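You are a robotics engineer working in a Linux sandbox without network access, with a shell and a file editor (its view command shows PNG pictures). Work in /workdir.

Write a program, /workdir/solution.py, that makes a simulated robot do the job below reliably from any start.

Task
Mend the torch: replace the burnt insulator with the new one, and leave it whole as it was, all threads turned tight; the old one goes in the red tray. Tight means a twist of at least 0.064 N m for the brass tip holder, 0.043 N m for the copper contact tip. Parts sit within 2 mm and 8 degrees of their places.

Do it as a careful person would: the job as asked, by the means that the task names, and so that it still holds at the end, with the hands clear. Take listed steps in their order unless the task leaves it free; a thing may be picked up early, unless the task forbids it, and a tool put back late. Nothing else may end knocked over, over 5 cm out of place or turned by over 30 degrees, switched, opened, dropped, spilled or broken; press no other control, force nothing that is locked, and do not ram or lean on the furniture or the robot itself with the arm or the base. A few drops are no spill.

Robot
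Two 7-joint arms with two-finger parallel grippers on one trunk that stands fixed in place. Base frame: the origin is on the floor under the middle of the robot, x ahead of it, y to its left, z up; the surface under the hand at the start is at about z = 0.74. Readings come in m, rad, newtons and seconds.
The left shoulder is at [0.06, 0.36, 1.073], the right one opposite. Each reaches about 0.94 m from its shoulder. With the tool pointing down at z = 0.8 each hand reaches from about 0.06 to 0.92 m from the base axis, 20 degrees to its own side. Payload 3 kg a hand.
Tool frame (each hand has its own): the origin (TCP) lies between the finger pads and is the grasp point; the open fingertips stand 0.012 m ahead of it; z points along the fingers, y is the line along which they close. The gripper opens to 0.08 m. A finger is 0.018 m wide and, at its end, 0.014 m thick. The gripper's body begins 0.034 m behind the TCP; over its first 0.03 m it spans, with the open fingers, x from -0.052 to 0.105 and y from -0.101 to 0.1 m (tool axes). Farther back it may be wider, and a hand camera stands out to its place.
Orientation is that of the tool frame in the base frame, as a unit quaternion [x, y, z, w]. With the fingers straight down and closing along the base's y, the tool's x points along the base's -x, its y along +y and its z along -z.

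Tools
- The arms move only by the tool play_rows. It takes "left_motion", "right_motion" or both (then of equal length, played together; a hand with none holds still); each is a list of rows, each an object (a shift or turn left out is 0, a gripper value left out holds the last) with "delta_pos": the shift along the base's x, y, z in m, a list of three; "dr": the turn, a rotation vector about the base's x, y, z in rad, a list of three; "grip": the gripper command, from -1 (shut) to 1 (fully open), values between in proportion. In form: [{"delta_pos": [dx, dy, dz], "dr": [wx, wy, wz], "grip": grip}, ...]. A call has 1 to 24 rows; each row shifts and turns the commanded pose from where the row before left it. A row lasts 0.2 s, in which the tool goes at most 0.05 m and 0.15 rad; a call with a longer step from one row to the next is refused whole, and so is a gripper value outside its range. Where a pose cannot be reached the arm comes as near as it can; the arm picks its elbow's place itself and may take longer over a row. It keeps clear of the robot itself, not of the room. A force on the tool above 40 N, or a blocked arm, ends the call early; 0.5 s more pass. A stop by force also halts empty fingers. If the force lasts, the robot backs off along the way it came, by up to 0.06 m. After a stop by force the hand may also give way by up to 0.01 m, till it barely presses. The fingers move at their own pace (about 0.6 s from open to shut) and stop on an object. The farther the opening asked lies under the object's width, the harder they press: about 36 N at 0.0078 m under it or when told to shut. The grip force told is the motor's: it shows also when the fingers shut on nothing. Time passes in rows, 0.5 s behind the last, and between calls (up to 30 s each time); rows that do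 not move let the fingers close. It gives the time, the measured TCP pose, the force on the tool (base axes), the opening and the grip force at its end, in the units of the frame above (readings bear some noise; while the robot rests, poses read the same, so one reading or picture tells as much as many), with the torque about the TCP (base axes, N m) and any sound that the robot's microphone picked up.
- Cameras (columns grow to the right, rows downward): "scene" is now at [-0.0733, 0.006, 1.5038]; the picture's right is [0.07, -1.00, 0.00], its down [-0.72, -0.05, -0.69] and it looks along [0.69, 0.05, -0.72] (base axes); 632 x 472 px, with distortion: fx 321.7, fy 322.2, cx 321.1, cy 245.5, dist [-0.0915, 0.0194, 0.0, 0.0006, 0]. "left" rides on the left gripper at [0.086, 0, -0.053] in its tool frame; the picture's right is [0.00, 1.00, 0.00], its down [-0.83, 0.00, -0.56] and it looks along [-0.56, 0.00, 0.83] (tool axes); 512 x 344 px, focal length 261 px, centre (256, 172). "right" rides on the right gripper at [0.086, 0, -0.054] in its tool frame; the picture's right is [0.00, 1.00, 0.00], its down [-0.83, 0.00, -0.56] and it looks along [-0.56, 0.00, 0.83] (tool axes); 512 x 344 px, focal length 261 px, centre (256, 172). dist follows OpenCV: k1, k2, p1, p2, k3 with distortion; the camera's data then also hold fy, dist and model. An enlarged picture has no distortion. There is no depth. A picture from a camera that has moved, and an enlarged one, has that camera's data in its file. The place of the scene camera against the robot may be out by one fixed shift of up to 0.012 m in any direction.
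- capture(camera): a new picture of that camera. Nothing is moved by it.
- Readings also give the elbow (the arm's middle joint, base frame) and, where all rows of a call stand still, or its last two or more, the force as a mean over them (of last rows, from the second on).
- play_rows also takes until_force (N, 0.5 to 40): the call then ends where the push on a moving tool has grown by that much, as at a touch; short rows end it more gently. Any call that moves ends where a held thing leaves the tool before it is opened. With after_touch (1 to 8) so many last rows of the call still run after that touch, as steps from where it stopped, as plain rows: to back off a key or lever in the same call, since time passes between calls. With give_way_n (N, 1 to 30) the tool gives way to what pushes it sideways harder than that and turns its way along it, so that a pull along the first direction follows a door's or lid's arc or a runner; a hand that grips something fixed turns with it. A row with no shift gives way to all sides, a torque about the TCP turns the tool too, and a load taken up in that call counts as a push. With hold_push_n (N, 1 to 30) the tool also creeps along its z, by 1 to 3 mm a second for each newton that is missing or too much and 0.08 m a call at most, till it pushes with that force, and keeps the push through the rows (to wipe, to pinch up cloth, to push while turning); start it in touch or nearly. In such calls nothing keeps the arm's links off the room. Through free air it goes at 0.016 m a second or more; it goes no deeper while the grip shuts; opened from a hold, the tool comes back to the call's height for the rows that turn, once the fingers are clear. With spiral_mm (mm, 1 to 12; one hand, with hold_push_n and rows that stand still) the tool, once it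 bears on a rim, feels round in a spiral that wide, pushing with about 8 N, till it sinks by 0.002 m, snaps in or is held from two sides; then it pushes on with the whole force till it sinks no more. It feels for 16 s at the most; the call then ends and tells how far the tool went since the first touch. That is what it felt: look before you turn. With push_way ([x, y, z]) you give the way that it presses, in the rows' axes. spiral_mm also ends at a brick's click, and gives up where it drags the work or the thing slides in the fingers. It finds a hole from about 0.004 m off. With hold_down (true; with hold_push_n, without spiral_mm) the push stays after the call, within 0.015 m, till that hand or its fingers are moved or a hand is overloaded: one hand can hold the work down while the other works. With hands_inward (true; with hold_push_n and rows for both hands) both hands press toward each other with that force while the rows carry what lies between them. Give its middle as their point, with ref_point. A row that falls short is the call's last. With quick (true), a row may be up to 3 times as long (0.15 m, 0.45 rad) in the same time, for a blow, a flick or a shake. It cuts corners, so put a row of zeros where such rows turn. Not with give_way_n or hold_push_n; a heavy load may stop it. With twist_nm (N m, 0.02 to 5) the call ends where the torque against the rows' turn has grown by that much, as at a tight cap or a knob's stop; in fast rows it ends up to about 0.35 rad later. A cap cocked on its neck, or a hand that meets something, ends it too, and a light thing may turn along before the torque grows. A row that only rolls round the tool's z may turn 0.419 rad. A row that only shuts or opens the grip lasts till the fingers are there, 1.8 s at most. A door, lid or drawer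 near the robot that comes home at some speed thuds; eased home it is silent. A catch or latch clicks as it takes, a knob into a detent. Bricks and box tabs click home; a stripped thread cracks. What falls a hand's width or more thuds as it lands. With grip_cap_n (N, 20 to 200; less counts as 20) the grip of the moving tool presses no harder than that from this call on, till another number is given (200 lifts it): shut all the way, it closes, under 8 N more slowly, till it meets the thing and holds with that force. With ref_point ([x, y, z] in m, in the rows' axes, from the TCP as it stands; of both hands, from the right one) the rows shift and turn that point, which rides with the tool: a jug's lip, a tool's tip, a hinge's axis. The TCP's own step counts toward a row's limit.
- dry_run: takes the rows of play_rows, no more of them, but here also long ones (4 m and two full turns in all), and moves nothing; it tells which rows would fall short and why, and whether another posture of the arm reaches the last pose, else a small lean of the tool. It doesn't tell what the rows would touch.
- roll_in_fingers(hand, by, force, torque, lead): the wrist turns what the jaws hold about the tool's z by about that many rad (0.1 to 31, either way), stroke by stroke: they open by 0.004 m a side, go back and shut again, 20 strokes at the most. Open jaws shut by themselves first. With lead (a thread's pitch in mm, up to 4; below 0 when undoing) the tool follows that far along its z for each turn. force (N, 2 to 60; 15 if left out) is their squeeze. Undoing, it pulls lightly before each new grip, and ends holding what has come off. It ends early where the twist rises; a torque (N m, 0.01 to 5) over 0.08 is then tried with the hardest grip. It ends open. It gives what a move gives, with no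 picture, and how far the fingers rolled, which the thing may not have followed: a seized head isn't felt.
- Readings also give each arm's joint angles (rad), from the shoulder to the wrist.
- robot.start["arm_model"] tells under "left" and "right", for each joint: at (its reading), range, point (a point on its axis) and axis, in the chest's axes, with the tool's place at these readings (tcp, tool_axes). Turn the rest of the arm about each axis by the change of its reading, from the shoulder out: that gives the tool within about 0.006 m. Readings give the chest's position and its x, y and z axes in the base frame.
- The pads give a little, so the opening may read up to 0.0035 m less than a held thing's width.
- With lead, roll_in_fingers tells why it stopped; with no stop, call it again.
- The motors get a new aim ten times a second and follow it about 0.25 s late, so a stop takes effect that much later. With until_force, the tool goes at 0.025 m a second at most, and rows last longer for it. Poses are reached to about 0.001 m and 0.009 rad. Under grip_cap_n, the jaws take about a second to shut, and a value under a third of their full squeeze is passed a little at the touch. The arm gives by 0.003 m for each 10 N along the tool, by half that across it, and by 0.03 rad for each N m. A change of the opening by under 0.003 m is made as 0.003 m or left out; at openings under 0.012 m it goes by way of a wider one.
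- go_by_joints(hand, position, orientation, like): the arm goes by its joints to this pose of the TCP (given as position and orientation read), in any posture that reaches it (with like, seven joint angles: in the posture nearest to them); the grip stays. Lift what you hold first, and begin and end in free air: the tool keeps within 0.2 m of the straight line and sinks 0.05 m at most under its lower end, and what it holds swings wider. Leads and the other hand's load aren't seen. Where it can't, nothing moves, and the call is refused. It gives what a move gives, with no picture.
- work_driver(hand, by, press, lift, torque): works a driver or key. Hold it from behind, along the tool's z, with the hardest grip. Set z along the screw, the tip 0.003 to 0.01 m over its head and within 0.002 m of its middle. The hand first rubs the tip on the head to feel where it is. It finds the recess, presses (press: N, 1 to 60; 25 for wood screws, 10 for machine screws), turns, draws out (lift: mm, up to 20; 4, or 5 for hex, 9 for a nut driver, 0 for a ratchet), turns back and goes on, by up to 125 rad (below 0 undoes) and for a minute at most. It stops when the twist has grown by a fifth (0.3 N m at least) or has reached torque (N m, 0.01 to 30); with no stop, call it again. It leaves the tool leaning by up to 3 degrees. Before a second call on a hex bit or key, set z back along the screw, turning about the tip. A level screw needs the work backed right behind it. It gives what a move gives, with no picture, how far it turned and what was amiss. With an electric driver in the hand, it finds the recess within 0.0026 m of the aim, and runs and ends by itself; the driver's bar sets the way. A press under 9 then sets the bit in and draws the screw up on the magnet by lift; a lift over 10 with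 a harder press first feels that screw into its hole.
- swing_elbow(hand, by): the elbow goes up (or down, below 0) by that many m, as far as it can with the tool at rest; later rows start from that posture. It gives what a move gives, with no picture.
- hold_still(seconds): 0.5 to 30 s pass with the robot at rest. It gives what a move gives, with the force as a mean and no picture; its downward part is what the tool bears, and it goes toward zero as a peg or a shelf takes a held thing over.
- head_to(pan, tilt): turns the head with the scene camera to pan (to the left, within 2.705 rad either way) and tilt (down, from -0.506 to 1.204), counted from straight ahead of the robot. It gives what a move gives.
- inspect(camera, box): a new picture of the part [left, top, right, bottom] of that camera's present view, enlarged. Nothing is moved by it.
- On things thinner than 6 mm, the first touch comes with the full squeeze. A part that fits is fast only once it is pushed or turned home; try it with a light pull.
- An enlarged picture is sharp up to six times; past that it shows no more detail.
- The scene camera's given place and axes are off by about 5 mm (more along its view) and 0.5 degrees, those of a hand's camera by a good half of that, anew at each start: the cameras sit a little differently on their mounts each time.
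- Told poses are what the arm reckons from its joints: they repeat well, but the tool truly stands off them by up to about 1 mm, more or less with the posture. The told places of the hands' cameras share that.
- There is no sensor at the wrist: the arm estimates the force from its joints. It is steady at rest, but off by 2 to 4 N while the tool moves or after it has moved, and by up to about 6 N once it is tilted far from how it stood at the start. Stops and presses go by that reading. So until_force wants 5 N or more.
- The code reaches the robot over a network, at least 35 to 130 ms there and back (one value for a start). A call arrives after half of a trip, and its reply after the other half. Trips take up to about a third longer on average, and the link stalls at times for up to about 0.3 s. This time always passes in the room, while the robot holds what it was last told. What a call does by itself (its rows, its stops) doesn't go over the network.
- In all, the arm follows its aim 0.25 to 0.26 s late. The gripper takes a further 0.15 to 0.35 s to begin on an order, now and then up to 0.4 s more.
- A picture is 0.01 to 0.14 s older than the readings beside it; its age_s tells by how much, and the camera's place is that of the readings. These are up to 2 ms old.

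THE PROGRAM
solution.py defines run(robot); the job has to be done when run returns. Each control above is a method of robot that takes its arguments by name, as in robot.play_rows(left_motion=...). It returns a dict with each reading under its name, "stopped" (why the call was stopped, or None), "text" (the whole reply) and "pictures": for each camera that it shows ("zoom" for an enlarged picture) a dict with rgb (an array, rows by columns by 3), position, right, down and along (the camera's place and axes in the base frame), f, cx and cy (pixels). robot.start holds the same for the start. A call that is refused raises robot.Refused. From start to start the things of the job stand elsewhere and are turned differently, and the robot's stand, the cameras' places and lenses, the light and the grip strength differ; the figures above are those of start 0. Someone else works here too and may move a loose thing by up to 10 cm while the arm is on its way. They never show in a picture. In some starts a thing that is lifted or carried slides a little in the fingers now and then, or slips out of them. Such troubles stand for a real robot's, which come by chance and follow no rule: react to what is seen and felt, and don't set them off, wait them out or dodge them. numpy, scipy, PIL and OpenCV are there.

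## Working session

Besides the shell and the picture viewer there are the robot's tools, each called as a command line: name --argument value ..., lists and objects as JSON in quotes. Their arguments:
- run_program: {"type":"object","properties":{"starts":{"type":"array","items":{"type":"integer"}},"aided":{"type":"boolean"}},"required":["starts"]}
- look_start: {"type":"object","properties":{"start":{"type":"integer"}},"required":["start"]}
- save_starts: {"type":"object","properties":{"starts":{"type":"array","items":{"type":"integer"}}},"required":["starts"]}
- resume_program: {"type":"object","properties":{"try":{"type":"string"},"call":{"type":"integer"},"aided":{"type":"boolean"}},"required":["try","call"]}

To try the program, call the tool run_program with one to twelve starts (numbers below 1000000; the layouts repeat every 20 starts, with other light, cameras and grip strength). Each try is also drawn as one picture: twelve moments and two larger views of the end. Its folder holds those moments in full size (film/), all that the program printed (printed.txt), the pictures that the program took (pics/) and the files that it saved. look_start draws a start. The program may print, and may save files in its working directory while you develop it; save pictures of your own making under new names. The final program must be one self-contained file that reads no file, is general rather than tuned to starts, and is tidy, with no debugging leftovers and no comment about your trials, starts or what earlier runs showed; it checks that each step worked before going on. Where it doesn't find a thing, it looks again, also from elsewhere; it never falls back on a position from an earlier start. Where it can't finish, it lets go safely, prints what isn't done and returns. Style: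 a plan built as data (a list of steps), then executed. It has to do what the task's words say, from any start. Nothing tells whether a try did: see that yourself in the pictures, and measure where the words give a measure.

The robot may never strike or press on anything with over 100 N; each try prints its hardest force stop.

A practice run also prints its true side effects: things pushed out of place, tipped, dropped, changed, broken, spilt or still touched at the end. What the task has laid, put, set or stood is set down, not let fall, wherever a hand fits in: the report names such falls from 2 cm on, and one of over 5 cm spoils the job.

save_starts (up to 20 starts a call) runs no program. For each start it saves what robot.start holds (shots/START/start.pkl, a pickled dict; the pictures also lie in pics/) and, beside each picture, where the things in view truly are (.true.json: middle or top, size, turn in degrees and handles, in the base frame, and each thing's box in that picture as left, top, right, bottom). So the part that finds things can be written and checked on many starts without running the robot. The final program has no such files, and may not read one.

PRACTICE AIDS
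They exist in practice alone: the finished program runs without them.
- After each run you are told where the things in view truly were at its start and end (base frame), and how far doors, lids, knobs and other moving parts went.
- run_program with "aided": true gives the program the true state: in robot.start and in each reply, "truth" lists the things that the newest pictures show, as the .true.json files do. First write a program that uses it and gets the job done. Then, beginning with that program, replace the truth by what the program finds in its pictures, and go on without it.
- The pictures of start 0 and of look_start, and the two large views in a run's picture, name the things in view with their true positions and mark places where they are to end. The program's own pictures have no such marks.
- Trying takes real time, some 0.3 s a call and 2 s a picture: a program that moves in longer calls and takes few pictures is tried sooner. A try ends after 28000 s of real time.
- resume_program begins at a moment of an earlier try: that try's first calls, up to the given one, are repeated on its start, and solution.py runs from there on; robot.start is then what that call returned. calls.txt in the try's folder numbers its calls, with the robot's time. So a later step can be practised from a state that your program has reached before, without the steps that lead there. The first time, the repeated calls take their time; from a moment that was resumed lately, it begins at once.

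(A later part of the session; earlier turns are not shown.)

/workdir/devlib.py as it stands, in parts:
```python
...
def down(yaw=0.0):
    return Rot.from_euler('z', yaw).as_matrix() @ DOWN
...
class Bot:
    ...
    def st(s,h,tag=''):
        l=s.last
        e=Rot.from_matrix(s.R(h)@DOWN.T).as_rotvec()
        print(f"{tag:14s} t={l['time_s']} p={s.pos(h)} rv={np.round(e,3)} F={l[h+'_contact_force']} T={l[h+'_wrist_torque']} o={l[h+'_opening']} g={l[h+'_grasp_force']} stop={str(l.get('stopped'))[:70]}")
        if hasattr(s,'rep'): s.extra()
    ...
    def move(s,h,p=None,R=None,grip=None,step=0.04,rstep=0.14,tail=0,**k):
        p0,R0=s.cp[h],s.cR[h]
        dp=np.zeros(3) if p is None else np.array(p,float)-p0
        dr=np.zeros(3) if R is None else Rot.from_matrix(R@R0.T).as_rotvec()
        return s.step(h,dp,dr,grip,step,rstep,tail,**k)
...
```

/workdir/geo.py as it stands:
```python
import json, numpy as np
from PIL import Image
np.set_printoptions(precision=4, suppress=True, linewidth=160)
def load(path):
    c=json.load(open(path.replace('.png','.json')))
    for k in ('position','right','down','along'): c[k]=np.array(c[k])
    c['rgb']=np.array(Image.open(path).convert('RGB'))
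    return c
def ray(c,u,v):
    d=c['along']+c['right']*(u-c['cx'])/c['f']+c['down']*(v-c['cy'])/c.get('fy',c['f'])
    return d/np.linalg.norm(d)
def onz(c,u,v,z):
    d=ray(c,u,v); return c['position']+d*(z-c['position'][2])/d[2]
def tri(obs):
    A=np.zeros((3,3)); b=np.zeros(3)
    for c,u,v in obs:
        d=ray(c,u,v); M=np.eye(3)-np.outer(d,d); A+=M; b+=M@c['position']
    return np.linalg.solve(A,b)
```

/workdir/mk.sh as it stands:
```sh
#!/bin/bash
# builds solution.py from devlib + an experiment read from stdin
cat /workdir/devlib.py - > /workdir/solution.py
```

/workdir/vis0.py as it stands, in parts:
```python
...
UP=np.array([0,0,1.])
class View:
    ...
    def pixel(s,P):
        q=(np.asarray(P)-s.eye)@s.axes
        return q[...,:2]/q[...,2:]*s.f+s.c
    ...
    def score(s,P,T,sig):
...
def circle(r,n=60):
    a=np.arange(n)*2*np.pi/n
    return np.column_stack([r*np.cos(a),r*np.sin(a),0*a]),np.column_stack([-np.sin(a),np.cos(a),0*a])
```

```bash
cd /workdir && cat > t1.py <<'EOF'
from vis0 import *
import pickle,sys
out={}
for run in ('013_start0','013_start1','013_start10'):
    T,log=pickle.load(open(f'runs/{run}/cal.pkl','rb'))
    for hand in ('left','right'):
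        obs=[]
        for e in log:
            if e[0]!=hand: continue
            v=View(e[1])
            a,b=circle(.00997),circle(.00793); P,Tn=np.vstack([a[0],b[0]]),np.vstack([a[1],b[1]])
            g=np.arange(-.006,.0061,.0003); G=(np.stack(np.meshgrid(g,g,[0]),-1).reshape(-1,1,3))@v.axes.T
            sc=v.score(T+G+P,Tn,2.5).mean(-1); c=T+G[sc.argmax(),0]
            f=lambda x: -v.score(c+v.axes@(x*[1,1,5])/1e3+P,Tn,1.5).mean()
            r=minimize(f,[0,0,0],method='Nelder-Mead',options=dict(initial_simplex=np.vstack([np.zeros(3),np.eye(3)*0.2]),xatol=.003))
            c=c+v.axes@(r.x*[1,1,5])/1e3
            obs.append((e[1],v.pixel(c),None,np.linalg.norm(c-v.eye),-r.fun))
        def res(x,sel,w=0):
            out=[]
            for i in sel:
                pic,uv,_,d,_=obs[i]
                v=View(pic,x[:6]); out+=list((v.pixel(x[6:])-uv)*d/v.f/0.00012)+[(np.linalg.norm(x[6:]-v.eye)-d)/0.0006*w]
            return np.r_[out,x[:3]/0.002,x[3:6]/0.004]
        for sel in (range(13),[0,2,3,4,5,7,10,11]):
            r=least_squares(res,np.r_[np.zeros(6),T],args=(sel,),x_scale=0.001)
            e=res(r.x,range(13),1)[:39].reshape(13,3)*[.12,.12,.6]
            print(run,hand,len(sel),'mount',np.round(r.x[:6]*1e3,1),'T',np.round((r.x[6:]-T)*1e3,2),'rms mm',np.round(np.sqrt((e**2).mean(0)),2),'depth mean',np.round(e[:,2].mean(),2))
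            out.setdefault((run,hand),(r.x[:6],r.x[6:]))
        if run=='013_start0': print(np.round(e.T,2),np.round([o[4] for o in obs],2))
pickle.dump(out,open('mounts.pkl','wb'))
EOF
python3 t1.py
```

```text
013_start0 left 13 mount [-0.2  2.8 -7.7  6.4 -2.2 -1.2] T [0.18 0.43 1.04] rms mm [0.47 0.19 4.27] depth mean 1.63
013_start0 left 8 mount [-0.4  2.5 -7.6  6.3 -1.1 -0.5] T [-0.02  0.38  0.81] rms mm [0.48 0.25 4.3 ] depth mean 1.69
[[-0.19 -0.08  0.52 -0.76  0.8  -0.49  0.61  0.18 -0.31  0.01  0.25 -0.35  0.72]
 [-0.19 -0.23  0.05  0.17 -0.32  0.31  0.39  0.4   0.16  0.06 -0.1  -0.32  0.18]
 [-0.14 -0.81 -1.27  8.34  7.03  8.83 -1.21 -0.74 -0.39 -1.01 -1.14  5.86 -1.4 ]] [0.61 0.7  0.71 0.33 0.32 0.43 0.8  0.74 0.55 0.63 0.54 0.39 0.72]
013_start0 right 13 mount [ 0.2 -0.3 -4.8  1.8 -6.5 -4.4] T [ 0.17  1.24 -0.8 ] rms mm [0.09 0.08 0.5 ] depth mean -0.07
013_start0 right 8 mount [ 0.1 -0.2 -4.7  1.8 -6.4 -4.5] T [ 0.18  1.22 -0.79] rms mm [0.1  0.08 0.51] depth mean -0.14
[[ 0.02  0.07 -0.06  0.18 -0.1   0.1   0.21 -0.07 -0.   -0.06 -0.04 -0.03  0.05]
 [ 0.01 -0.02  0.01 -0.07 -0.08  0.19  0.07 -0.05 -0.1   0.12  0.02 -0.03 -0.08]
 [ 0.73  0.5  -0.42 -0.39 -0.87 -0.33 -0.19  0.12 -0.4  -0.1   0.06 -0.96  0.51]] [0.6  0.68 0.69 0.67 0.62 0.85 0.83 0.83 0.67 0.63 0.52 0.66 0.63]
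013_start1 left 13 mount [-0.1  1.2 -0.8 -3.9 -0.2  0.4] T [0.32 0.42 0.29] rms mm [0.12 0.07 0.41] depth mean -0.16
013_start1 left 8 mount [-0.1  1.3 -0.6 -2.9 -0.3  0.3] T [0.32 0.4  0.26] rms mm [0.15 0.08 0.51] depth mean -0.3
013_start1 right 13 mount [-0.3 -2.5 -2.9  0.3  3.2  3. ] T [ 0.72 -0.39 -0.11] rms mm [0.14 0.1  0.35] depth mean 0.16
013_start1 right 8 mount [-0.3 -2.4 -2.6  0.8  3.4  2.5] T [ 0.72 -0.43 -0.08] rms mm [0.14 0.12 0.34] depth mean -0.12
013_start10 left 13 mount [ 0.8  2.1  0.4 -1.9 -1.6 -1.8] T [0.04 0.16 0.66] rms mm [0.14 0.19 0.46] depth mean 0.27
013_start10 left 8 mount [ 0.9  2.3  0.6 -1.1 -1.9 -1.9] T [0.1  0.12 0.7 ] rms mm [0.15 0.19 0.39] depth mean 0.08
013_start10 right 13 mount [ 0.7 -1.   2.3  2.6 -1.7 -1.4] T [-0.36 -0.97 -0.42] rms mm [0.11 0.1  0.45] depth mean 0.05
013_start10 right 8 mount [ 0.7 -1.1  2.2  1.9 -1.5 -1. ] T [-0.34 -0.98 -0.36] rms mm [0.11 0.1  0.46] depth mean 0.16
```

```bash
cd /workdir && sed -i 's/np.meshgrid(g,g,\[0\])/np.meshgrid(g,g,np.arange(-.009,.0091,.003))/' t1.py && python3 t1.py | head -2 && cat > t2.py <<'EOF'
# profile maps: edge score of circles (r,h) about a known axis
from vis0 import *
from geo import load
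import pickle
from PIL import Image, ImageDraw
from scipy.ndimage import maximum_filter
M=pickle.load(open('mounts.pkl','rb')); mount,T=M[('013_start0','left')]
def peaks(name,path,xy,z0,z1,rmax=.0135,refine=None):
    v=View(load(path),mount); xy=np.array(xy,float)
    if refine:
        P,Tn=circle(refine[0]); g=np.arange(-.004,.0041,.0001); G=np.stack(np.meshgrid(g,g,[0]),-1).reshape(-1,1,3)
        sc=v.score(np.r_[xy,refine[1]]+G+P,Tn,1.5).mean(-1); xy=xy+G[sc.argmax(),0,:2]
    rs=np.arange(.0005,rmax,.00005); zs=np.arange(z0,z1,.0001)
    U,Tn=circle(1,48)
    P=np.r_[xy,0]+rs[:,None,None,None]*U+zs[None,:,None,None]*UP
    sc=v.score(P,Tn,1.2); near=(U@(v.eye-np.r_[xy,0]))>0
    for tag,s in (('full',sc.mean(-1)),('near',sc[...,near].mean(-1))):
        pk=np.argwhere((s==maximum_filter(s,(5,7)))&(s>0.3)); pk=sorted(pk,key=lambda p:-s[tuple(p)])[:7]
        print(name,tag,np.round(xy,4),[(round(float(rs[i])*1e3,2),round(float(zs[j])*1e3,1),round(float(s[i,j]),2)) for i,j in pk])
A=T[:2]
peaks('diff on torch','runs/007_start0/pics/097_zoom.png',A,.895,.922)
peaks('holder on torch','runs/007_start0/pics/112_zoom.png',A,.88,.922)
peaks('ring on torch','runs/008_start0/pics/180_zoom.png',A,.876,.90)
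peaks('burnt on torch','runs/008_start0/pics/195_zoom.png',A,.862,.90)
peaks('tip on torch','runs/004_start0/pics/051_zoom.png',A,.91,.945)
peaks('tip on torch','runs/003_start0/pics/034_zoom.png',A,.91,.945)
peaks('nozzle','runs/003_start0/pics/004_zoom.png',A,.845,.948)
peaks('diff table','runs/007_start0/pics/109_zoom.png',(.451,-.001),.738,.763,refine=(.0057,.76))
peaks('ring table','runs/008_start0/pics/192_zoom.png',(.401,0),.738,.75,refine=(.0043,.7475))
peaks('hole','runs/007_start0/pics/089_zoom.png',(.571,.1955),.748,.756,refine=(.0035,.752))
EOF
python3 t2.py
```

```text
013_start0 left 13 mount [ 0.3  2.4 -8.7  3.  -4.8 -3.3] T [0.34 0.45 1.22] rms mm [0.1  0.12 0.45] depth mean -0.17
013_start0 left 8 mount [ 0.3  2.3 -8.8  2.8 -4.2 -3. ] T [0.32 0.45 1.19] rms mm [0.11 0.12 0.42] depth mean -0.13
diff on torch full [0.5503 0.0204] [(3.15, 919.2, 0.79), (5.95, 918.0, 0.74), (9.0, 918.1, 0.67), (6.45, 918.7, 0.57), (4.7, 919.4, 0.51), (5.15, 916.9, 0.5), (8.4, 918.9, 0.5)]
diff on torch near [0.5503 0.0204] [(3.15, 919.3, 0.81), (8.95, 899.7, 0.76), (6.45, 918.7, 0.74), (5.9, 917.9, 0.73), (5.35, 917.2, 0.67), (0.65, 912.1, 0.52), (9.0, 918.1, 0.52)]
holder on torch full [0.5503 0.0204] [(3.15, 919.3, 0.8), (5.5, 918.2, 0.74), (4.65, 919.3, 0.56), (3.85, 920.3, 0.51), (0.9, 912.4, 0.49), (4.85, 917.2, 0.45), (8.6, 900.5, 0.37)]
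holder on torch near [0.5503 0.0204] [(3.15, 919.3, 0.82), (9.0, 881.7, 0.72), (5.4, 918.0, 0.69), (8.3, 888.9, 0.55), (8.95, 888.4, 0.54), (0.75, 912.2, 0.53), (7.55, 886.0, 0.53)]
ring on torch full [0.5503 0.0204] [(8.95, 888.7, 0.61), (2.85, 895.2, 0.53), (8.4, 889.5, 0.49), (5.0, 889.4, 0.46), (4.35, 888.5, 0.42), (3.8, 887.6, 0.4), (4.0, 893.7, 0.4)]
ring on torch near [0.5503 0.0204] [(4.9, 889.2, 0.75), (4.35, 888.5, 0.71), (8.9, 881.8, 0.71), (8.9, 888.6, 0.6), (2.25, 885.6, 0.58), (3.05, 887.0, 0.53), (2.75, 886.4, 0.51)]
burnt on torch full [0.5503 0.0204] [(2.9, 895.3, 0.5), (4.0, 893.7, 0.37), (8.95, 880.8, 0.36)]
burnt on torch near [0.5503 0.0204] [(8.95, 870.0, 0.7), (9.15, 868.1, 0.69), (4.95, 881.5, 0.66), (3.95, 881.1, 0.63), (4.0, 880.3, 0.62), (2.1, 877.4, 0.53), (10.55, 872.9, 0.49)]
tip on torch full [0.5503 0.0204] [(0.7, 943.6, 0.55), (2.45, 943.6, 0.45), (1.8, 944.1, 0.35), (6.55, 919.1, 0.34), (7.05, 919.8, 0.32), (0.6, 914.1, 0.32), (8.4, 919.2, 0.31)]
tip on torch near [0.5503 0.0204] [(6.55, 919.1, 0.67), (0.65, 943.6, 0.55), (5.8, 918.3, 0.52), (5.6, 918.1, 0.52), (5.15, 917.7, 0.5), (8.1, 918.8, 0.49), (6.75, 917.4, 0.48)]
tip on torch full [0.5503 0.0204] [(0.75, 944.0, 0.56), (2.5, 944.0, 0.45), (5.65, 917.7, 0.41), (5.95, 918.0, 0.39), (9.05, 918.8, 0.36), (6.6, 916.5, 0.35), (8.7, 919.9, 0.34)]
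tip on torch near [0.5503 0.0204] [(6.6, 919.5, 0.75), (5.65, 917.8, 0.6), (5.4, 917.3, 0.59), (0.7, 943.9, 0.56), (3.95, 915.2, 0.55), (8.9, 920.3, 0.55), (8.35, 919.3, 0.51)]
nozzle full [0.5503 0.0204] [(7.95, 945.4, 0.75), (2.5, 943.8, 0.61), (0.75, 943.8, 0.59), (9.85, 945.3, 0.58), (8.75, 946.7, 0.54), (9.05, 944.1, 0.43), (12.65, 846.8, 0.41)]
nozzle near [0.5503 0.0204] [(7.9, 945.3, 0.78), (12.6, 846.7, 0.74), (12.15, 851.1, 0.72), (0.7, 943.7, 0.58), (9.85, 945.3, 0.53), (2.45, 943.8, 0.52), (9.6, 947.7, 0.48)]
diff table full [ 0.4511 -0.    ] [(8.95, 760.0, 0.74), (5.8, 760.0, 0.65), (8.4, 760.7, 0.47), (5.5, 759.4, 0.46), (7.25, 762.0, 0.46), (9.15, 742.2, 0.45), (6.4, 760.7, 0.45)]
diff table near [ 0.4511 -0.    ] [(8.95, 741.7, 0.78), (5.6, 759.6, 0.75), (6.4, 760.7, 0.69), (8.95, 760.0, 0.63), (7.8, 739.7, 0.52), (6.85, 738.3, 0.44), (1.4, 754.8, 0.39)]
ring table full [0.4014 0.0006] [(4.35, 747.6, 0.76), (9.05, 747.6, 0.7), (4.95, 748.3, 0.56), (8.45, 748.3, 0.53), (9.4, 741.5, 0.38), (6.9, 744.5, 0.36), (3.6, 748.7, 0.33)]
ring table near [0.4014 0.0006] [(4.3, 747.4, 0.79), (4.85, 748.2, 0.72), (9.05, 747.6, 0.71), (9.05, 740.7, 0.61), (7.1, 744.8, 0.43), (2.15, 744.5, 0.42), (8.45, 748.3, 0.42)]
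hole full [0.5736 0.1956] [(3.7, 752.1, 0.71), (1.05, 749.3, 0.33), (1.4, 749.3, 0.33)]
hole near [0.5736 0.1956] [(3.65, 752.1, 0.77), (1.55, 749.4, 0.39), (1.05, 749.3, 0.36)]
```

```bash
cd /workdir && ./mk.sh <<'EOF'
D=math.radians
def run(robot):
    b=Bot(robot)
    # right camera looks horizontally along +y at the left hand, then at the torch
    b.move('left',[0.45,0.2,1.1],down())
    R=down(D(90))@Rot.from_euler('y',D(-55.7)).as_matrix()
    b.move('right',[0.45,-0.2,1.13],down(D(90)))
    b.move('right',[0.45,-0.12,1.1],R,tail=2); b.st('right')
    r=robot.capture(camera='right'); print({k:v for k,v in r['pictures']['right'].items() if k!='rgb'})
    b.move('left',[0.33,0.48,1.13],down())
    R=down(D(90))@Rot.from_euler('y',D(-35)).as_matrix()
    b.move('right',[0.60,-0.15,1.1],R)
    b.move('right',[0.60,-0.15,0.84],R,tail=2); b.st('right')
    r=robot.capture(camera='right')
    b.move('right',[0.60,-0.15,1.1],R)
    b.move('right',[0.62,-0.0,1.2],down()@Rot.from_euler('y',D(20)).as_matrix(),tail=2)
    r=robot.capture(camera='right')
EOF
```

```text
(no output)
```

run_program --starts '[0]'

```text
start 0: the program ran to its end; ended at 20 s after 11 calls; force stops 0; side effects: none; picture: runs/014_start0/film.png
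truly, at the start (base frame, m): new insulator middle [0.547, 0.158, 0.746], turned 47.0 degrees; copper contact tip middle [0.55, 0.02, 0.927], turned -90.0 degrees; silver nozzle middle [0.55, 0.02, 0.897], turned -90.0 degrees; mig scrap top [0.537, -0.125, 0.744], turned 152.0 degrees; red tray middle [0.537, -0.125, 0.752], turned 152.0 degrees; grooved yellow roller middle [0.525, 0.33, 0.746], turned -90.0 degrees; grooved yellow roller middle [0.593, 0.33, 0.746], turned -90.0 degrees; plain black roller middle [0.525, 0.4, 0.746], turned -90.0 degrees
truly, at the end (base frame, m): new insulator middle [0.547, 0.158, 0.746], turned 47.0 degrees; white gas diffuser middle [0.55, 0.02, 0.908], turned -90.0 degrees; copper contact tip middle [0.55, 0.02, 0.927], turned -90.0 degrees; silver nozzle middle [0.55, 0.02, 0.897], turned -90.0 degrees; mig scrap top [0.537, -0.125, 0.744], turned 152.0 degrees; grooved blue roller middle [0.525, 0.47, 0.746], turned -90.0 degrees; plain black roller middle [0.525, 0.4, 0.746], turned -90.0 degrees; torch leaflet middle [0.843, 0.087, 0.873], turned -79.0 degrees
               t=6.5 p=[ 0.4502 -0.1199  1.0995] rv=[ 0.759 -0.759  1.431] F=[-0.4, -1.6, -1.2] T=[0.15, -0.2, -0.3] o=0.0801 g=0.1 stop=None
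{'position': array([ 0.4502, -0.2122,  1.0581]), 'right': array([-1.    ,  0.0047, -0.0004]), 'down': array([-0.0005,  0.0015,  1.    ]), 'along': array([ 0.0047,  1.    , -0.0015]), 'f': 260.8, 'cx': 256.0, 'cy': 172.0, 'age_s': 0.048}
               t=13.9 p=[ 0.6    -0.1505  0.84  ] rv=[ 0.479 -0.479  1.517] F=[-1.8, 0.4, -0.9] T=[0.12, -0.24, -0.34] o=0.0801 g=0.1 stop=None
```

```bash
cd /workdir && python3 - <<'EOF'
from vis0 import *
from geo import load
import pickle,glob
from PIL import Image, ImageDraw
M=pickle.load(open('mounts.pkl','rb')); mount,T=M[('013_start0','right')]
fs=sorted(glob.glob('runs/014_start0/pics/*_right.png'))[1:]
ims=[]
for k,f in enumerate(fs):
    v=View(load(f),mount); im=Image.fromarray(v.rgb).resize((1024,688),Image.LANCZOS); d=ImageDraw.Draw(im)
    def line(a,b,c=(0,255,255)): d.line([tuple(v.pixel(np.array(a))*2+1),tuple(v.pixel(np.array(b))*2+1)],fill=c)
    if k==0:
        for x in (-.1,-.05,0,.05): line([.45+x,.2,1.08],[.45+x,.2,1.35])
        for z in (0,.05,.1,.15,.2): line([.33,.2,1.1+z],[.52,.2,1.1+z])
    if k==1:
        for x in (0,.05,.1,.15,.2): line([.55+x,.02,.74],[.55+x,.02,.95])
        for z in (.74,.79,.84,.89): line([.53,.02,z],[.77,.02,z])
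    if k==2:
        for x in (0,.05,.1,.15,.2,.25): line([.55+x,-.13,.74],[.55+x,.22,.74])
        for y in (-.15,-.1,-.05,0,.05,.1,.15,.2): line([.55,.02+y,.74],[.8,.02+y,.74])
    ims.append(im)
W=Image.new('RGB',(1600,688)); W.paste(ims[0].crop((312,0,712,688)),(0,0)); W.paste(ims[1].crop((200,0,900,688)),(400,0)); W.paste(ims[2].crop((280,0,780,688)),(1100,0)); W.save('pics/m.png')
EOF
```

```text
(no output)
```

View /workdir/pics/m.png

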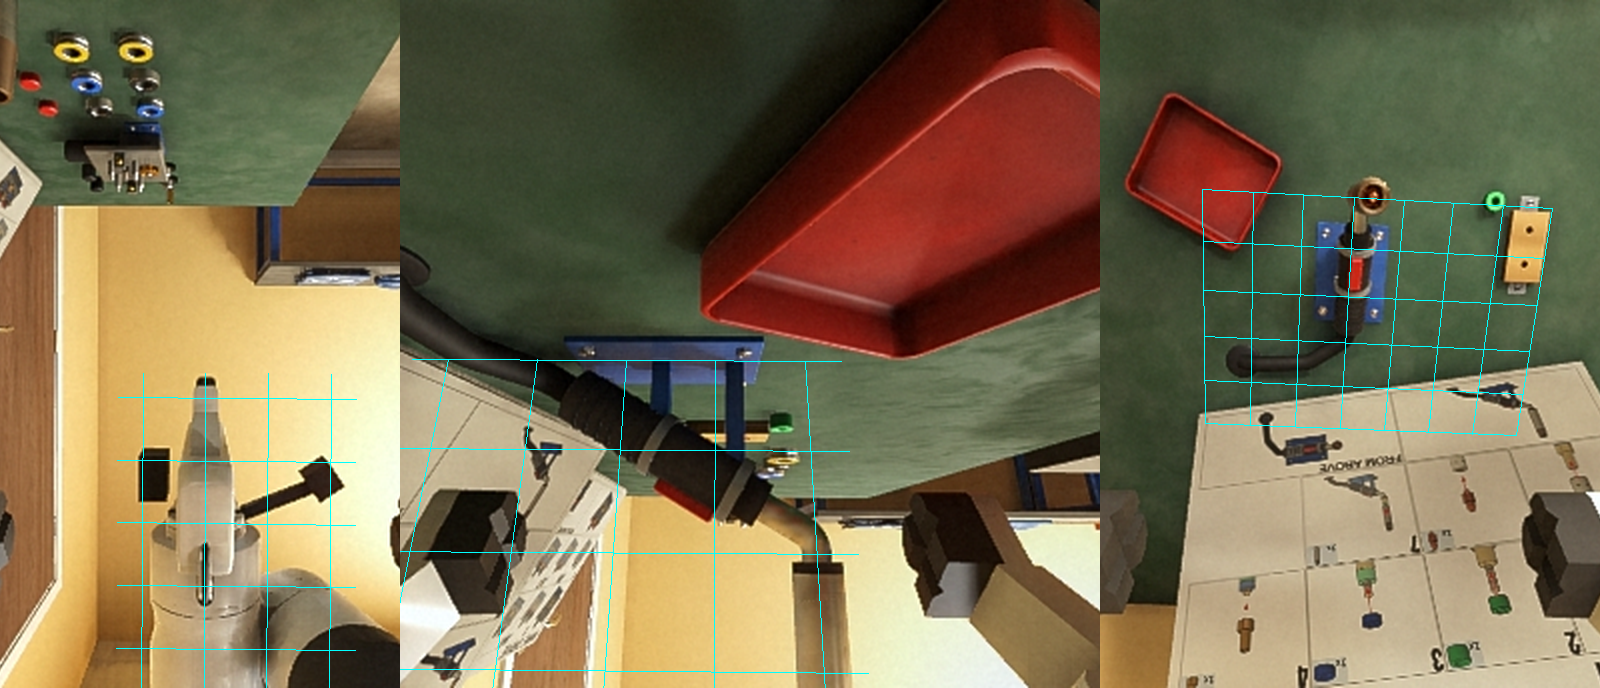

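```bash
cd /workdir && cat > t3.py <<'EOF'
import pickle,json,numpy as np,cv2
np.set_printoptions(precision=2,suppress=True,linewidth=170)
from vis0 import View
rows={}
for i in range(20):
    s=pickle.load(open(f'shots/{i}/start.pkl','rb'))
    tr={}
    for c in ('scene','left','right'):
        for t in json.load(open(f'shots/{i}/pics/000_{c}.true.json'))['things']: tr[t['name']]=t
    A=np.array(tr['silver nozzle']['centre']); 
    for c in ('scene','left','right'):
        v=View(s['pictures'][c]); L=np.log(cv2.GaussianBlur(v.rgb.astype(np.float32),(0,0),0.8)+8)
        F=np.dstack([L[...,0]-L[...,1],L[...,2]-L[...,1],L.mean(2)])
        def at(p,pick=None,r=4):
            u,w=np.round(v.pixel(np.array(p))).astype(int)
            if not(r<u<F.shape[1]-r and r<w<(F.shape[0]-r if c=='scene' else 230)): return None
            Q=F[w-r:w+r+1,u-r:u+r+1].reshape(-1,3)
            return np.median(Q,0) if pick is None else Q[np.argsort(Q@pick)[-4:]].mean(0)
        g=(F[...,0]<-0.08)&(F[...,1]<-0.08)
        if g.sum()<3000: continue
        t=np.median(F[g],0)
        def add(n,x):
            if x is not None: rows.setdefault((n,c=='scene'),[]).append(x-t)
        rows.setdefault(('table abs',c=='scene'),[]).append(t)
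        rows.setdefault(('table sd',c=='scene'),[]).append(1.48*np.median(abs(F[g]-t),0))
        add('new',at(tr['new insulator']['centre'],np.array([-1,0,0.5]),7))
        add('tray',at(tr['mig scrap']['top']))
        add('stand',at([A[0]+.07,A[1]-.028,.744],np.array([-1,1,0]),7))
        add('block',at([A[0]+.039,A[1]+.175,.752],np.array([1,-1,0]),7))
for k in sorted(rows):
    a=np.array(rows[k]); print(k,len(a),'p5',np.percentile(a,5,0),'med',np.median(a,0),'p95',np.percentile(a,95,0))
print([ (pickle.load(open(f'shots/{i}/start.pkl','rb'))['head pan, tilt'],pickle.load(open(f'shots/{i}/start.pkl','rb'))['pictures']['left']['f']) for i in range(0,20,3)])
a=np.array([pickle.load(open(f'shots/{i}/start.pkl','rb'))['left_position']+pickle.load(open(f'shots/{i}/start.pkl','rb'))['right_position']+pickle.load(open(f'shots/{i}/start.pkl','rb'))['chest position'] for i in range(20)]); print(a.min(0),a.max(0))
EOF
python3 t3.py
```

```text
('block', False) 34 p5 [ 0.492  -0.7207 -0.6859] med [ 0.5893 -0.4964  0.0379] p95 [ 0.7114 -0.3818  0.5387]
('block', True) 20 p5 [ 0.5563 -0.6061  0.2322] med [ 0.5864 -0.5382  0.3217] p95 [ 0.6152 -0.4738  0.3964]
('new', False) 32 p5 [-1.2241 -0.822  -0.457 ] med [-0.9213 -0.5881 -0.088 ] p95 [-0.5526 -0.248   0.5829]
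('new', True) 20 p5 [-0.8482 -0.5663 -0.0255] med [-0.6978 -0.4392  0.2116] p95 [-0.5905 -0.3528  0.3824]
('stand', False) 40 p5 [-0.4267  0.2045 -0.6203] med [-0.186   0.7839 -0.0326] p95 [0.2443 0.8703 0.2231]
('stand', True) 20 p5 [-0.4881  0.7496 -0.4299] med [-0.2562  0.8535 -0.1506] p95 [-0.0972  0.9559 -0.017 ]
('table abs', False) 40 p5 [-0.1801 -0.3881  4.1799] med [-0.1501 -0.355   4.3443] p95 [-0.1121 -0.3144  4.5383]
('table abs', True) 20 p5 [-0.1864 -0.3819  3.9993] med [-0.1616 -0.3585  4.1954] p95 [-0.1302 -0.3253  4.3009]
('table sd', False) 40 p5 [0.0224 0.0245 0.1001] med [0.0315 0.0303 0.1407] p95 [0.0363 0.0375 0.197 ]
('table sd', True) 20 p5 [0.0319 0.0283 0.1566] med [0.0349 0.0317 0.1751] p95 [0.038  0.0368 0.2247]
('tray', False) 31 p5 [ 1.2286 -0.0885 -0.3298] med [ 1.491  -0.0211 -0.1632] p95 [1.6153 0.1095 0.0588]
('tray', True) 20 p5 [ 1.533  -0.0971 -0.318 ] med [ 1.5731 -0.0539 -0.229 ] p95 [ 1.6085 -0.0187 -0.1551]
[([0.066, 0.81], 260.8), ([0.005, 0.801], 260.8), ([0.047, 0.831], 260.8), ([0.187, 0.869], 260.8), ([0.028, 0.827], 260.8), ([-0.002, 0.838], 260.8), ([0.105, 0.883], 260.8)]
[ 0.4615  0.1405  1.1203  0.4724 -0.3352  1.1299 -0.0002 -0.0002  1.0729] [ 0.6552  0.3693  1.2186  0.6212 -0.1212  1.2269  0.0002  0.0002  1.0731]
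```

```bash
mkdir -p /workdir/src && cd /workdir/src && cat > a_parts.py <<'EOF'
"""Mend a MIG torch: strip its head, swap the burnt insulator, build it up again.

The torch stands upright in a stand. Each hand first calibrates its camera on the
nozzle's mouth, which also gives the torch's axis as that arm reckons it. Parts are
then located by fitting the edges of their known shapes to enlarged pictures.
The job itself is the list PLAN at the end of the file. Units: m, rad, N.
"""

import math
from dataclasses import dataclass

import cv2
import numpy as np
from scipy.optimize import least_squares, minimize
from scipy.spatial.transform import Rotation

MM = 1e-3
DEG = math.pi / 180
UP = np.array([0.0, 0.0, 1.0])
AHEAD = np.array([1.0, 0.0, 0.0])
LEFT = np.array([0.0, 1.0, 0.0])

ROUGH_TABLE = 0.74      # height of the table top, until it has been measured
MOUTH = 0.204           # the nozzle's mouth over the table
STUD_TOP = 0.154        # the end of the threaded stud over the table
BLOCK_TOP = 0.012       # the wooden block that takes the contact tip
TRAY_FLOOR = 0.004
TRAY_RIM = 0.025
THREAD_TURNS = 4.0      # both threads, from the first bite to the seat
FINGERTIP = 0.012       # how far the fingers stand out beyond the TCP


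class Trouble(Exception):
    """A step cannot be finished."""


class Slipped(Trouble):
    """A part is not where it was thought to be; it has to be found and taken anew."""


# ---------------------------------------------------------------- the parts

@dataclass(frozen=True)
class Part:
    """A turned part. Shapes are lists of (height over the foot, radius) in mm."""
    name: str
    outside: tuple
    bore: tuple             # edges of the hole, as seen from the top
    seat: float             # its foot over the table when it sits on the torch
    grip: float             # the TCP over its foot when it is held
    width: float            # between the jaws
    tint: tuple             # log(red/green), log(blue/green), less those of the table
    hexagon: tuple = ()     # from, to, across flats
    pitch: float = 0.0
    either_way_up: bool = False

    @property
    def height(self):
        return self.outside[-1][0] * MM

    @property
    def radius(self):
        return max(r for _, r in self.outside) * MM


def sleeve(name, height, bore, seat, grip, tint):
    """One of the chamfered rings that slide onto the torch."""
    outside = ((0, 8.4), (0.6, 9), (height - 0.6, 9), (height, 8.4))
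    hole = ((0.6, bore), (height - 0.6, bore), (height, bore + 0.6))
    return Part(name, outside, hole, seat, grip, 0.018, tint, either_way_up=True)


BURNT = sleeve("burnt insulator", 12, 4.35, 0.128, 0.014, (0.5, 0.1))
NEW = sleeve("new insulator", 12, 4.35, 0.128, 0.014, (-0.8, -0.4))
SPACER = sleeve("blue spacer ring", 8, 4.35, 0.140, 0.0135, (-0.4, 0.9))
DIFFUSER = sleeve("white gas diffuser", 20, 5.85, 0.158, 0.016, (0.27, 0.1))
HOLDER = Part("brass tip holder", ((0, 8), (10, 8), (10, 5.5), (29.1, 5.5), (30, 4.65)),
              ((30, 3.15),), 0.148, 0.0135, 0.0175, (0.6, -0.9),
              hexagon=(0, 10, 16), pitch=1.25 * MM)
TIP = Part("copper contact tip",
           ((0, 2.0), (0.7, 2.7), (6, 2.7), (6, 6), (18, 6), (18, 5), (24, 5), (30.4, 2.5)),
           ((30.4, 0.7),), 0.172, 0.0195, 0.0125, (1.2, -0.4),
           hexagon=(6, 18, 12), pitch=1.0 * MM)
NOZZLE = Part("silver nozzle", ((0, 12.5), (72, 12.5), (94, 9.97)), ((94, 7.93),),
              0.110, 0.068, 0.025, (0.6, -0.3))

TINT_STAND = (-0.25, 0.85)
TINT_TRAY = (1.5, -0.05)
TINT_BLOCK = (0.6, -0.52)
EOF
cat > b_vision.py <<'EOF'


# ---------------------------------------------------------------- pictures

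def unit(vector):
    return vector / np.linalg.norm(vector, axis=-1, keepdims=True)


def turned(axis, angle):
    return Rotation.from_rotvec(axis * angle).as_matrix()


def at_height(place, z):
    return np.array([place[0], place[1], z])


def apart(a, b):
    """Distance along the table."""
    return math.hypot(a[0] - b[0], a[1] - b[1])


def sample(image, pixels):
    """Values of an image at an (m, n, 2) array of pixels; zero outside it."""
    return cv2.remap(image, pixels.astype(np.float32), None, cv2.INTER_LINEAR)


class View:
    """A picture and its camera; mount is the camera's shift and turn off its told place."""

    def __init__(self, picture, mount=np.zeros(6)):
        self.picture = picture
        told = np.column_stack([picture["right"], picture["down"], picture["along"]])
        self.eye = np.asarray(picture["position"]) + told @ mount[:3]
        self.axes = told @ Rotation.from_rotvec(mount[3:]).as_matrix()
        self.focal = np.array([picture["f"], picture.get("fy", picture["f"])])
        self.centre = np.array([picture["cx"], picture["cy"]]) - 0.5
        self.lens = picture.get("dist")
        self.gradients = {}

    def pixel(self, points):
        local = (points - self.eye) @ self.axes
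        flat = local[..., :2] / np.maximum(local[..., 2:], 1e-3)
        if self.lens is not None:
            r2 = np.minimum((flat ** 2).sum(-1, keepdims=True), 4.0)
            flat = flat * (1 + self.lens[0] * r2 + self.lens[1] * r2 ** 2)
        return flat * self.focal + self.centre

    def shows(self, points):
        size = np.array(self.picture["rgb"].shape[1::-1])
        pixels = self.pixel(points)
        return ((pixels > 2) & (pixels < size - 3)).all(-1)

    def behind(self, points, z):
        """Where the lines of sight through some points meet the height z."""
        return self.eye + (points - self.eye) * (z - self.eye[2]) / (points[..., 2:] - self.eye[2])

    def tints(self):
        """Log colour ratios, which hardly change with the light."""
        light = np.log(cv2.GaussianBlur(self.picture["rgb"].astype(np.float32), (0, 0), 0.8) + 8)
        return np.dstack([light[..., 0] - light[..., 1], light[..., 2] - light[..., 1]])

    def table_tint(self):
        tints = self.tints()
        green = (tints < -0.06).all(-1)
        if green.sum() < 500:
            raise Trouble("the table is not in view")
        return np.median(tints[green], axis=0)

    def gradient(self, blur):
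        if blur not in self.gradients:
            light = cv2.GaussianBlur(np.log(self.picture["rgb"].astype(np.float32) + 20), (0, 0), blur)
            dx, dy = (cv2.Sobel(light, -1, *way) * (0.31 * blur) for way in ((1, 0), (0, 1)))
            self.gradients[blur] = np.dstack([(dx * dx).mean(2), (dx * dy).mean(2), (dy * dy).mean(2)])
        return self.gradients[blur]

    def edge_match(self, edges, shifts, blur):
        """For each shift, how well the picture's edges run along the given ones (up to 1)."""
        points, tangents = edges
        middle = points + shifts.mean(0)
        tx, ty = unit(self.pixel(middle + tangents * 1e-4) - self.pixel(middle) + 1e-9).T
        scores = []
        for first in range(0, len(shifts), 2000):
            pixels = self.pixel(points + shifts[first:first + 2000, None])
            xx, xy, yy = np.moveaxis(sample(self.gradient(blur), pixels), -1, 0)
            across = np.maximum(xx * ty * ty - 2 * xy * tx * ty + yy * tx * tx, 0)
            along = np.sqrt(np.maximum(xx + yy - across, 0))
            across = np.sqrt(across)
            scores.append(((across - along) / (across + 0.15)).mean(1))
        return np.concatenate(scores)


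def circle(radius, height=0.0, count=48):
    """Points and tangents of a circle round the z axis."""
    angle = np.arange(count) * 2 * math.pi / count
    spoke = np.column_stack([np.cos(angle), np.sin(angle), np.zeros(count)])
    return spoke * radius + UP * height, np.cross(UP, spoke)


def segment(start, end, spacing=0.9):
    count = max(1, round(np.linalg.norm(end - start) / spacing))
    share = (np.arange(count)[:, None] + 0.5) / count
    return start + share * (end - start), np.tile(unit(end - start), (count, 1))


def joined(edges):
    return tuple(np.vstack(column) for column in zip(*edges))


def round_edges(part, eye):
    """Rims and outlines of a part's round faces, in mm in its own frame."""
    flats = part.hexagon[2] / 2 if part.hexagon else None
    edges = [circle(r, h, max(12, round(r * 6))) for h, r in part.outside + part.bore if r != flats]
    for (h0, r0), (h1, r1) in zip(part.outside, part.outside[1:]):
        if h1 - h0 < 2 or r0 == flats:
            continue
        cosine = (r0 + (r1 - r0) / (h1 - h0) * (eye[2] - h0)) / max(math.hypot(*eye[:2]), 1e-6)
        for side in (-1, 1) if abs(cosine) < 1 else ():
            angle = math.atan2(eye[1], eye[0]) + side * math.acos(cosine)
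            spoke = np.array([math.cos(angle), math.sin(angle), 0])
            edges.append(segment(spoke * r0 + UP * h0, spoke * r1 + UP * h1, max(0.9, (h1 - h0) / 30)))
    return edges


def hexagon_edges(part, spin):
    """Edges of a part's hexagon with a corner at the angle spin, in mm in its own frame."""
    low, high, flats = part.hexagon
    corners = [turned(UP, spin + k * 60 * DEG) @ AHEAD * flats / math.sqrt(3) for k in range(7)]
    edges = []
    for a, b in zip(corners, corners[1:]):
        edges += [segment(a + UP * h, b + UP * h) for h in (low, high)]
        edges.append(segment(a + UP * low, a + UP * high))
    return edges


def outline(part, foot, attitude, eye, spin=None):
    """The edges of a part that can be seen from eye; its hexagon too, if spin is given."""
    eye = attitude.T @ (eye - foot) / MM
    edges = round_edges(part, eye) + ([] if spin is None else hexagon_edges(part, spin))
    points, tangents = joined(edges)
    steps = np.geomspace(0.3, 100, 50)[:, None]
    ray = points[:, None] + unit(eye - points)[:, None] * steps
    radius, height = np.hypot(ray[..., 0], ray[..., 1]), ray[..., 2]
    heights, radii = zip(*part.outside)
    solid = radius < np.interp(height, heights, radii, left=0, right=0) - 0.05
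    solid &= radius > np.interp(height, *zip(*part.bore)) + 0.05
    seen = ~solid.any(1)
    return foot + points[seen] @ attitude.T * MM, tangents[seen] @ attitude.T


def best_shift(view, edges, ways, reach):
    """The shift, up to reach along each of ways, that lays edges best on the picture.

    Returns the shift and the match. A way along the line of sight may be longer than a unit.
    """
    ways = np.array(ways)
    pixel = np.linalg.norm(edges[0].mean(0) - view.eye) / view.focal[0]
    ticks = [np.linspace(-r, r, 2 * math.ceil(r / (2.5 * pixel)) + 1) for r in np.broadcast_to(reach, len(ways))]
    grid = np.stack(np.meshgrid(*ticks), -1).reshape(-1, len(ways))
    scores = view.edge_match(edges, grid @ ways, 2.5)
    results = []
    for _ in range(3):
        seed = grid[scores.argmax()]
        scores[np.linalg.norm(grid - seed, axis=1) < 4 * pixel] = -1
        simplex = np.vstack([np.zeros(len(ways)), 1.5 * np.eye(len(ways))])
        best = minimize(lambda x: -view.edge_match(edges, (seed + x * pixel)[None] @ ways, 1.5)[0], simplex[0],
                        method="Nelder-Mead", options={"initial_simplex": simplex, "xatol": 0.05})
        results.append((-best.fun, (seed + best.x * pixel) @ ways))
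    match, shift = max(results, key=lambda result: result[0])
    return shift, match


def fit_part(view, part, foot, ways, reach, attitude=np.eye(3)):
    """Where a part's foot is, within reach of a guess, and how well its edges match there."""
    match = 0.0
    for near in (reach, np.minimum(reach, 0.3 * MM)):
        points, tangents = outline(part, foot, attitude, view.eye)
        shown = view.shows(points)
        if shown.sum() < 20:
            return foot, 0.0
        shift, match = best_shift(view, (points[shown], tangents[shown]), ways, near)
        foot = foot + shift
    return foot, match


def fit_spin(view, part, foot, attitude=np.eye(3)):
    """The angle (0 to 60 degrees) at which a part's hexagon has a corner."""
    spins = np.arange(60) * DEG
    matches = [view.edge_match(outline(part, foot, attitude, view.eye, spin), np.zeros((1, 3)), 2.5)[0]
               for spin in spins]
    return spins[np.argmax(matches)]


def fit_circles(view, centre, radii, ways, reach):
    """Where the middle of some level, concentric circles is, and how well they match."""
    points, tangents = joined([circle(radius) for radius in radii])
    shift, match = best_shift(view, (centre + points, tangents), ways, reach)
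    return centre + shift, match
EOF
cat > /workdir/t4.py <<'EOF'
exec(open('/workdir/src/a_parts.py').read()+open('/workdir/src/b_vision.py').read())
from geo import load
import pickle,time
from PIL import Image, ImageDraw
M=pickle.load(open('mounts.pkl','rb')); mount,T=M[('013_start0','left')]
z0=T[2]-MOUTH
ims=[]
def t(part,path,foot,ways=(AHEAD,LEFT),reach=.004):
    v=View(load(path),mount); t0=time.time()
    f,m=fit_part(v,part,np.array(foot),ways,reach)
    sp=fit_spin(v,part,f) if part.hexagon else None
    P,_=outline(part,f,np.eye(3),v.eye,sp)
    im=Image.fromarray(v.picture['rgb']).resize((1024,688),Image.LANCZOS); d=ImageDraw.Draw(im)
    uv=v.pixel(P)*2+.5
    for u,w in uv: d.ellipse([u-1.5,w-1.5,u+1.5,w+1.5],fill=(0,255,255))
    c=(uv.min(0)+uv.max(0))/2; ims.append(im.crop((c[0]-160,c[1]-250,c[0]+160,c[1]+250)))
    print(part.name,np.round((f-foot)*1e3,2),round(m,2),sp and round(sp/DEG),round(time.time()-t0,2))
on=lambda p:[*T[:2],z0+p.seat]
t(TIP,'runs/004_start0/pics/051_zoom.png',on(TIP))
t(TIP,'runs/003_start0/pics/034_zoom.png',on(TIP),(AHEAD,LEFT,UP),.002)
t(TIP,'runs/006_start0/pics/081_zoom.png',[.5501,.0203,.9582-.0195],(AHEAD,LEFT,UP),.002)
t(HOLDER,'runs/007_start0/pics/112_zoom.png',on(HOLDER))
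t(HOLDER,'runs/008_start0/pics/177_zoom.png',[.45,-.05,.7405])
t(SPACER,'runs/008_start0/pics/186_zoom.png',[.55,.02,.911],(AHEAD,LEFT,UP),.002)
t(DIFFUSER,'runs/007_start0/pics/102_zoom.png',[.55,.02,.929],(AHEAD,LEFT,UP),.002)
t(BURNT,'runs/008_start0/pics/195_zoom.png',on(BURNT))
t(NOZZLE,'runs/003_start0/pics/004_zoom.png',on(NOZZLE))
t(NOZZLE,'runs/003_start0/pics/009_zoom.png',on(NOZZLE))
W=Image.new('RGB',(1600,1000))
for k,i in enumerate(ims): W.paste(i,(k%5*320,k//5*500))
W.save('pics/m.png')
EOF
cd /workdir && python3 t4.py
```

```text
copper contact tip [0.21 0.21 0.  ] 0.46 30 0.16
copper contact tip [ 3.67  0.16 -3.7 ] 0.44 30 0.18
copper contact tip [ 1.54  0.81 -0.31] 0.49 4 0.2
brass tip holder [ 0.06 -0.01  0.  ] 0.6 30 0.15
brass tip holder [0.9  0.69 0.  ] 0.58 40 0.14
blue spacer ring [ 0.82  0.65 -0.08] 0.58 None 0.11
white gas diffuser [ 2.98  0.28 -0.19] 0.49 None 0.15
burnt insulator [0.17 0.03 0.  ] 0.27 None 0.07
silver nozzle [0.2  0.08 0.  ] 0.6 None 0.06
silver nozzle [ 0.28 -0.16  0.  ] 0.5 None 0.06
```

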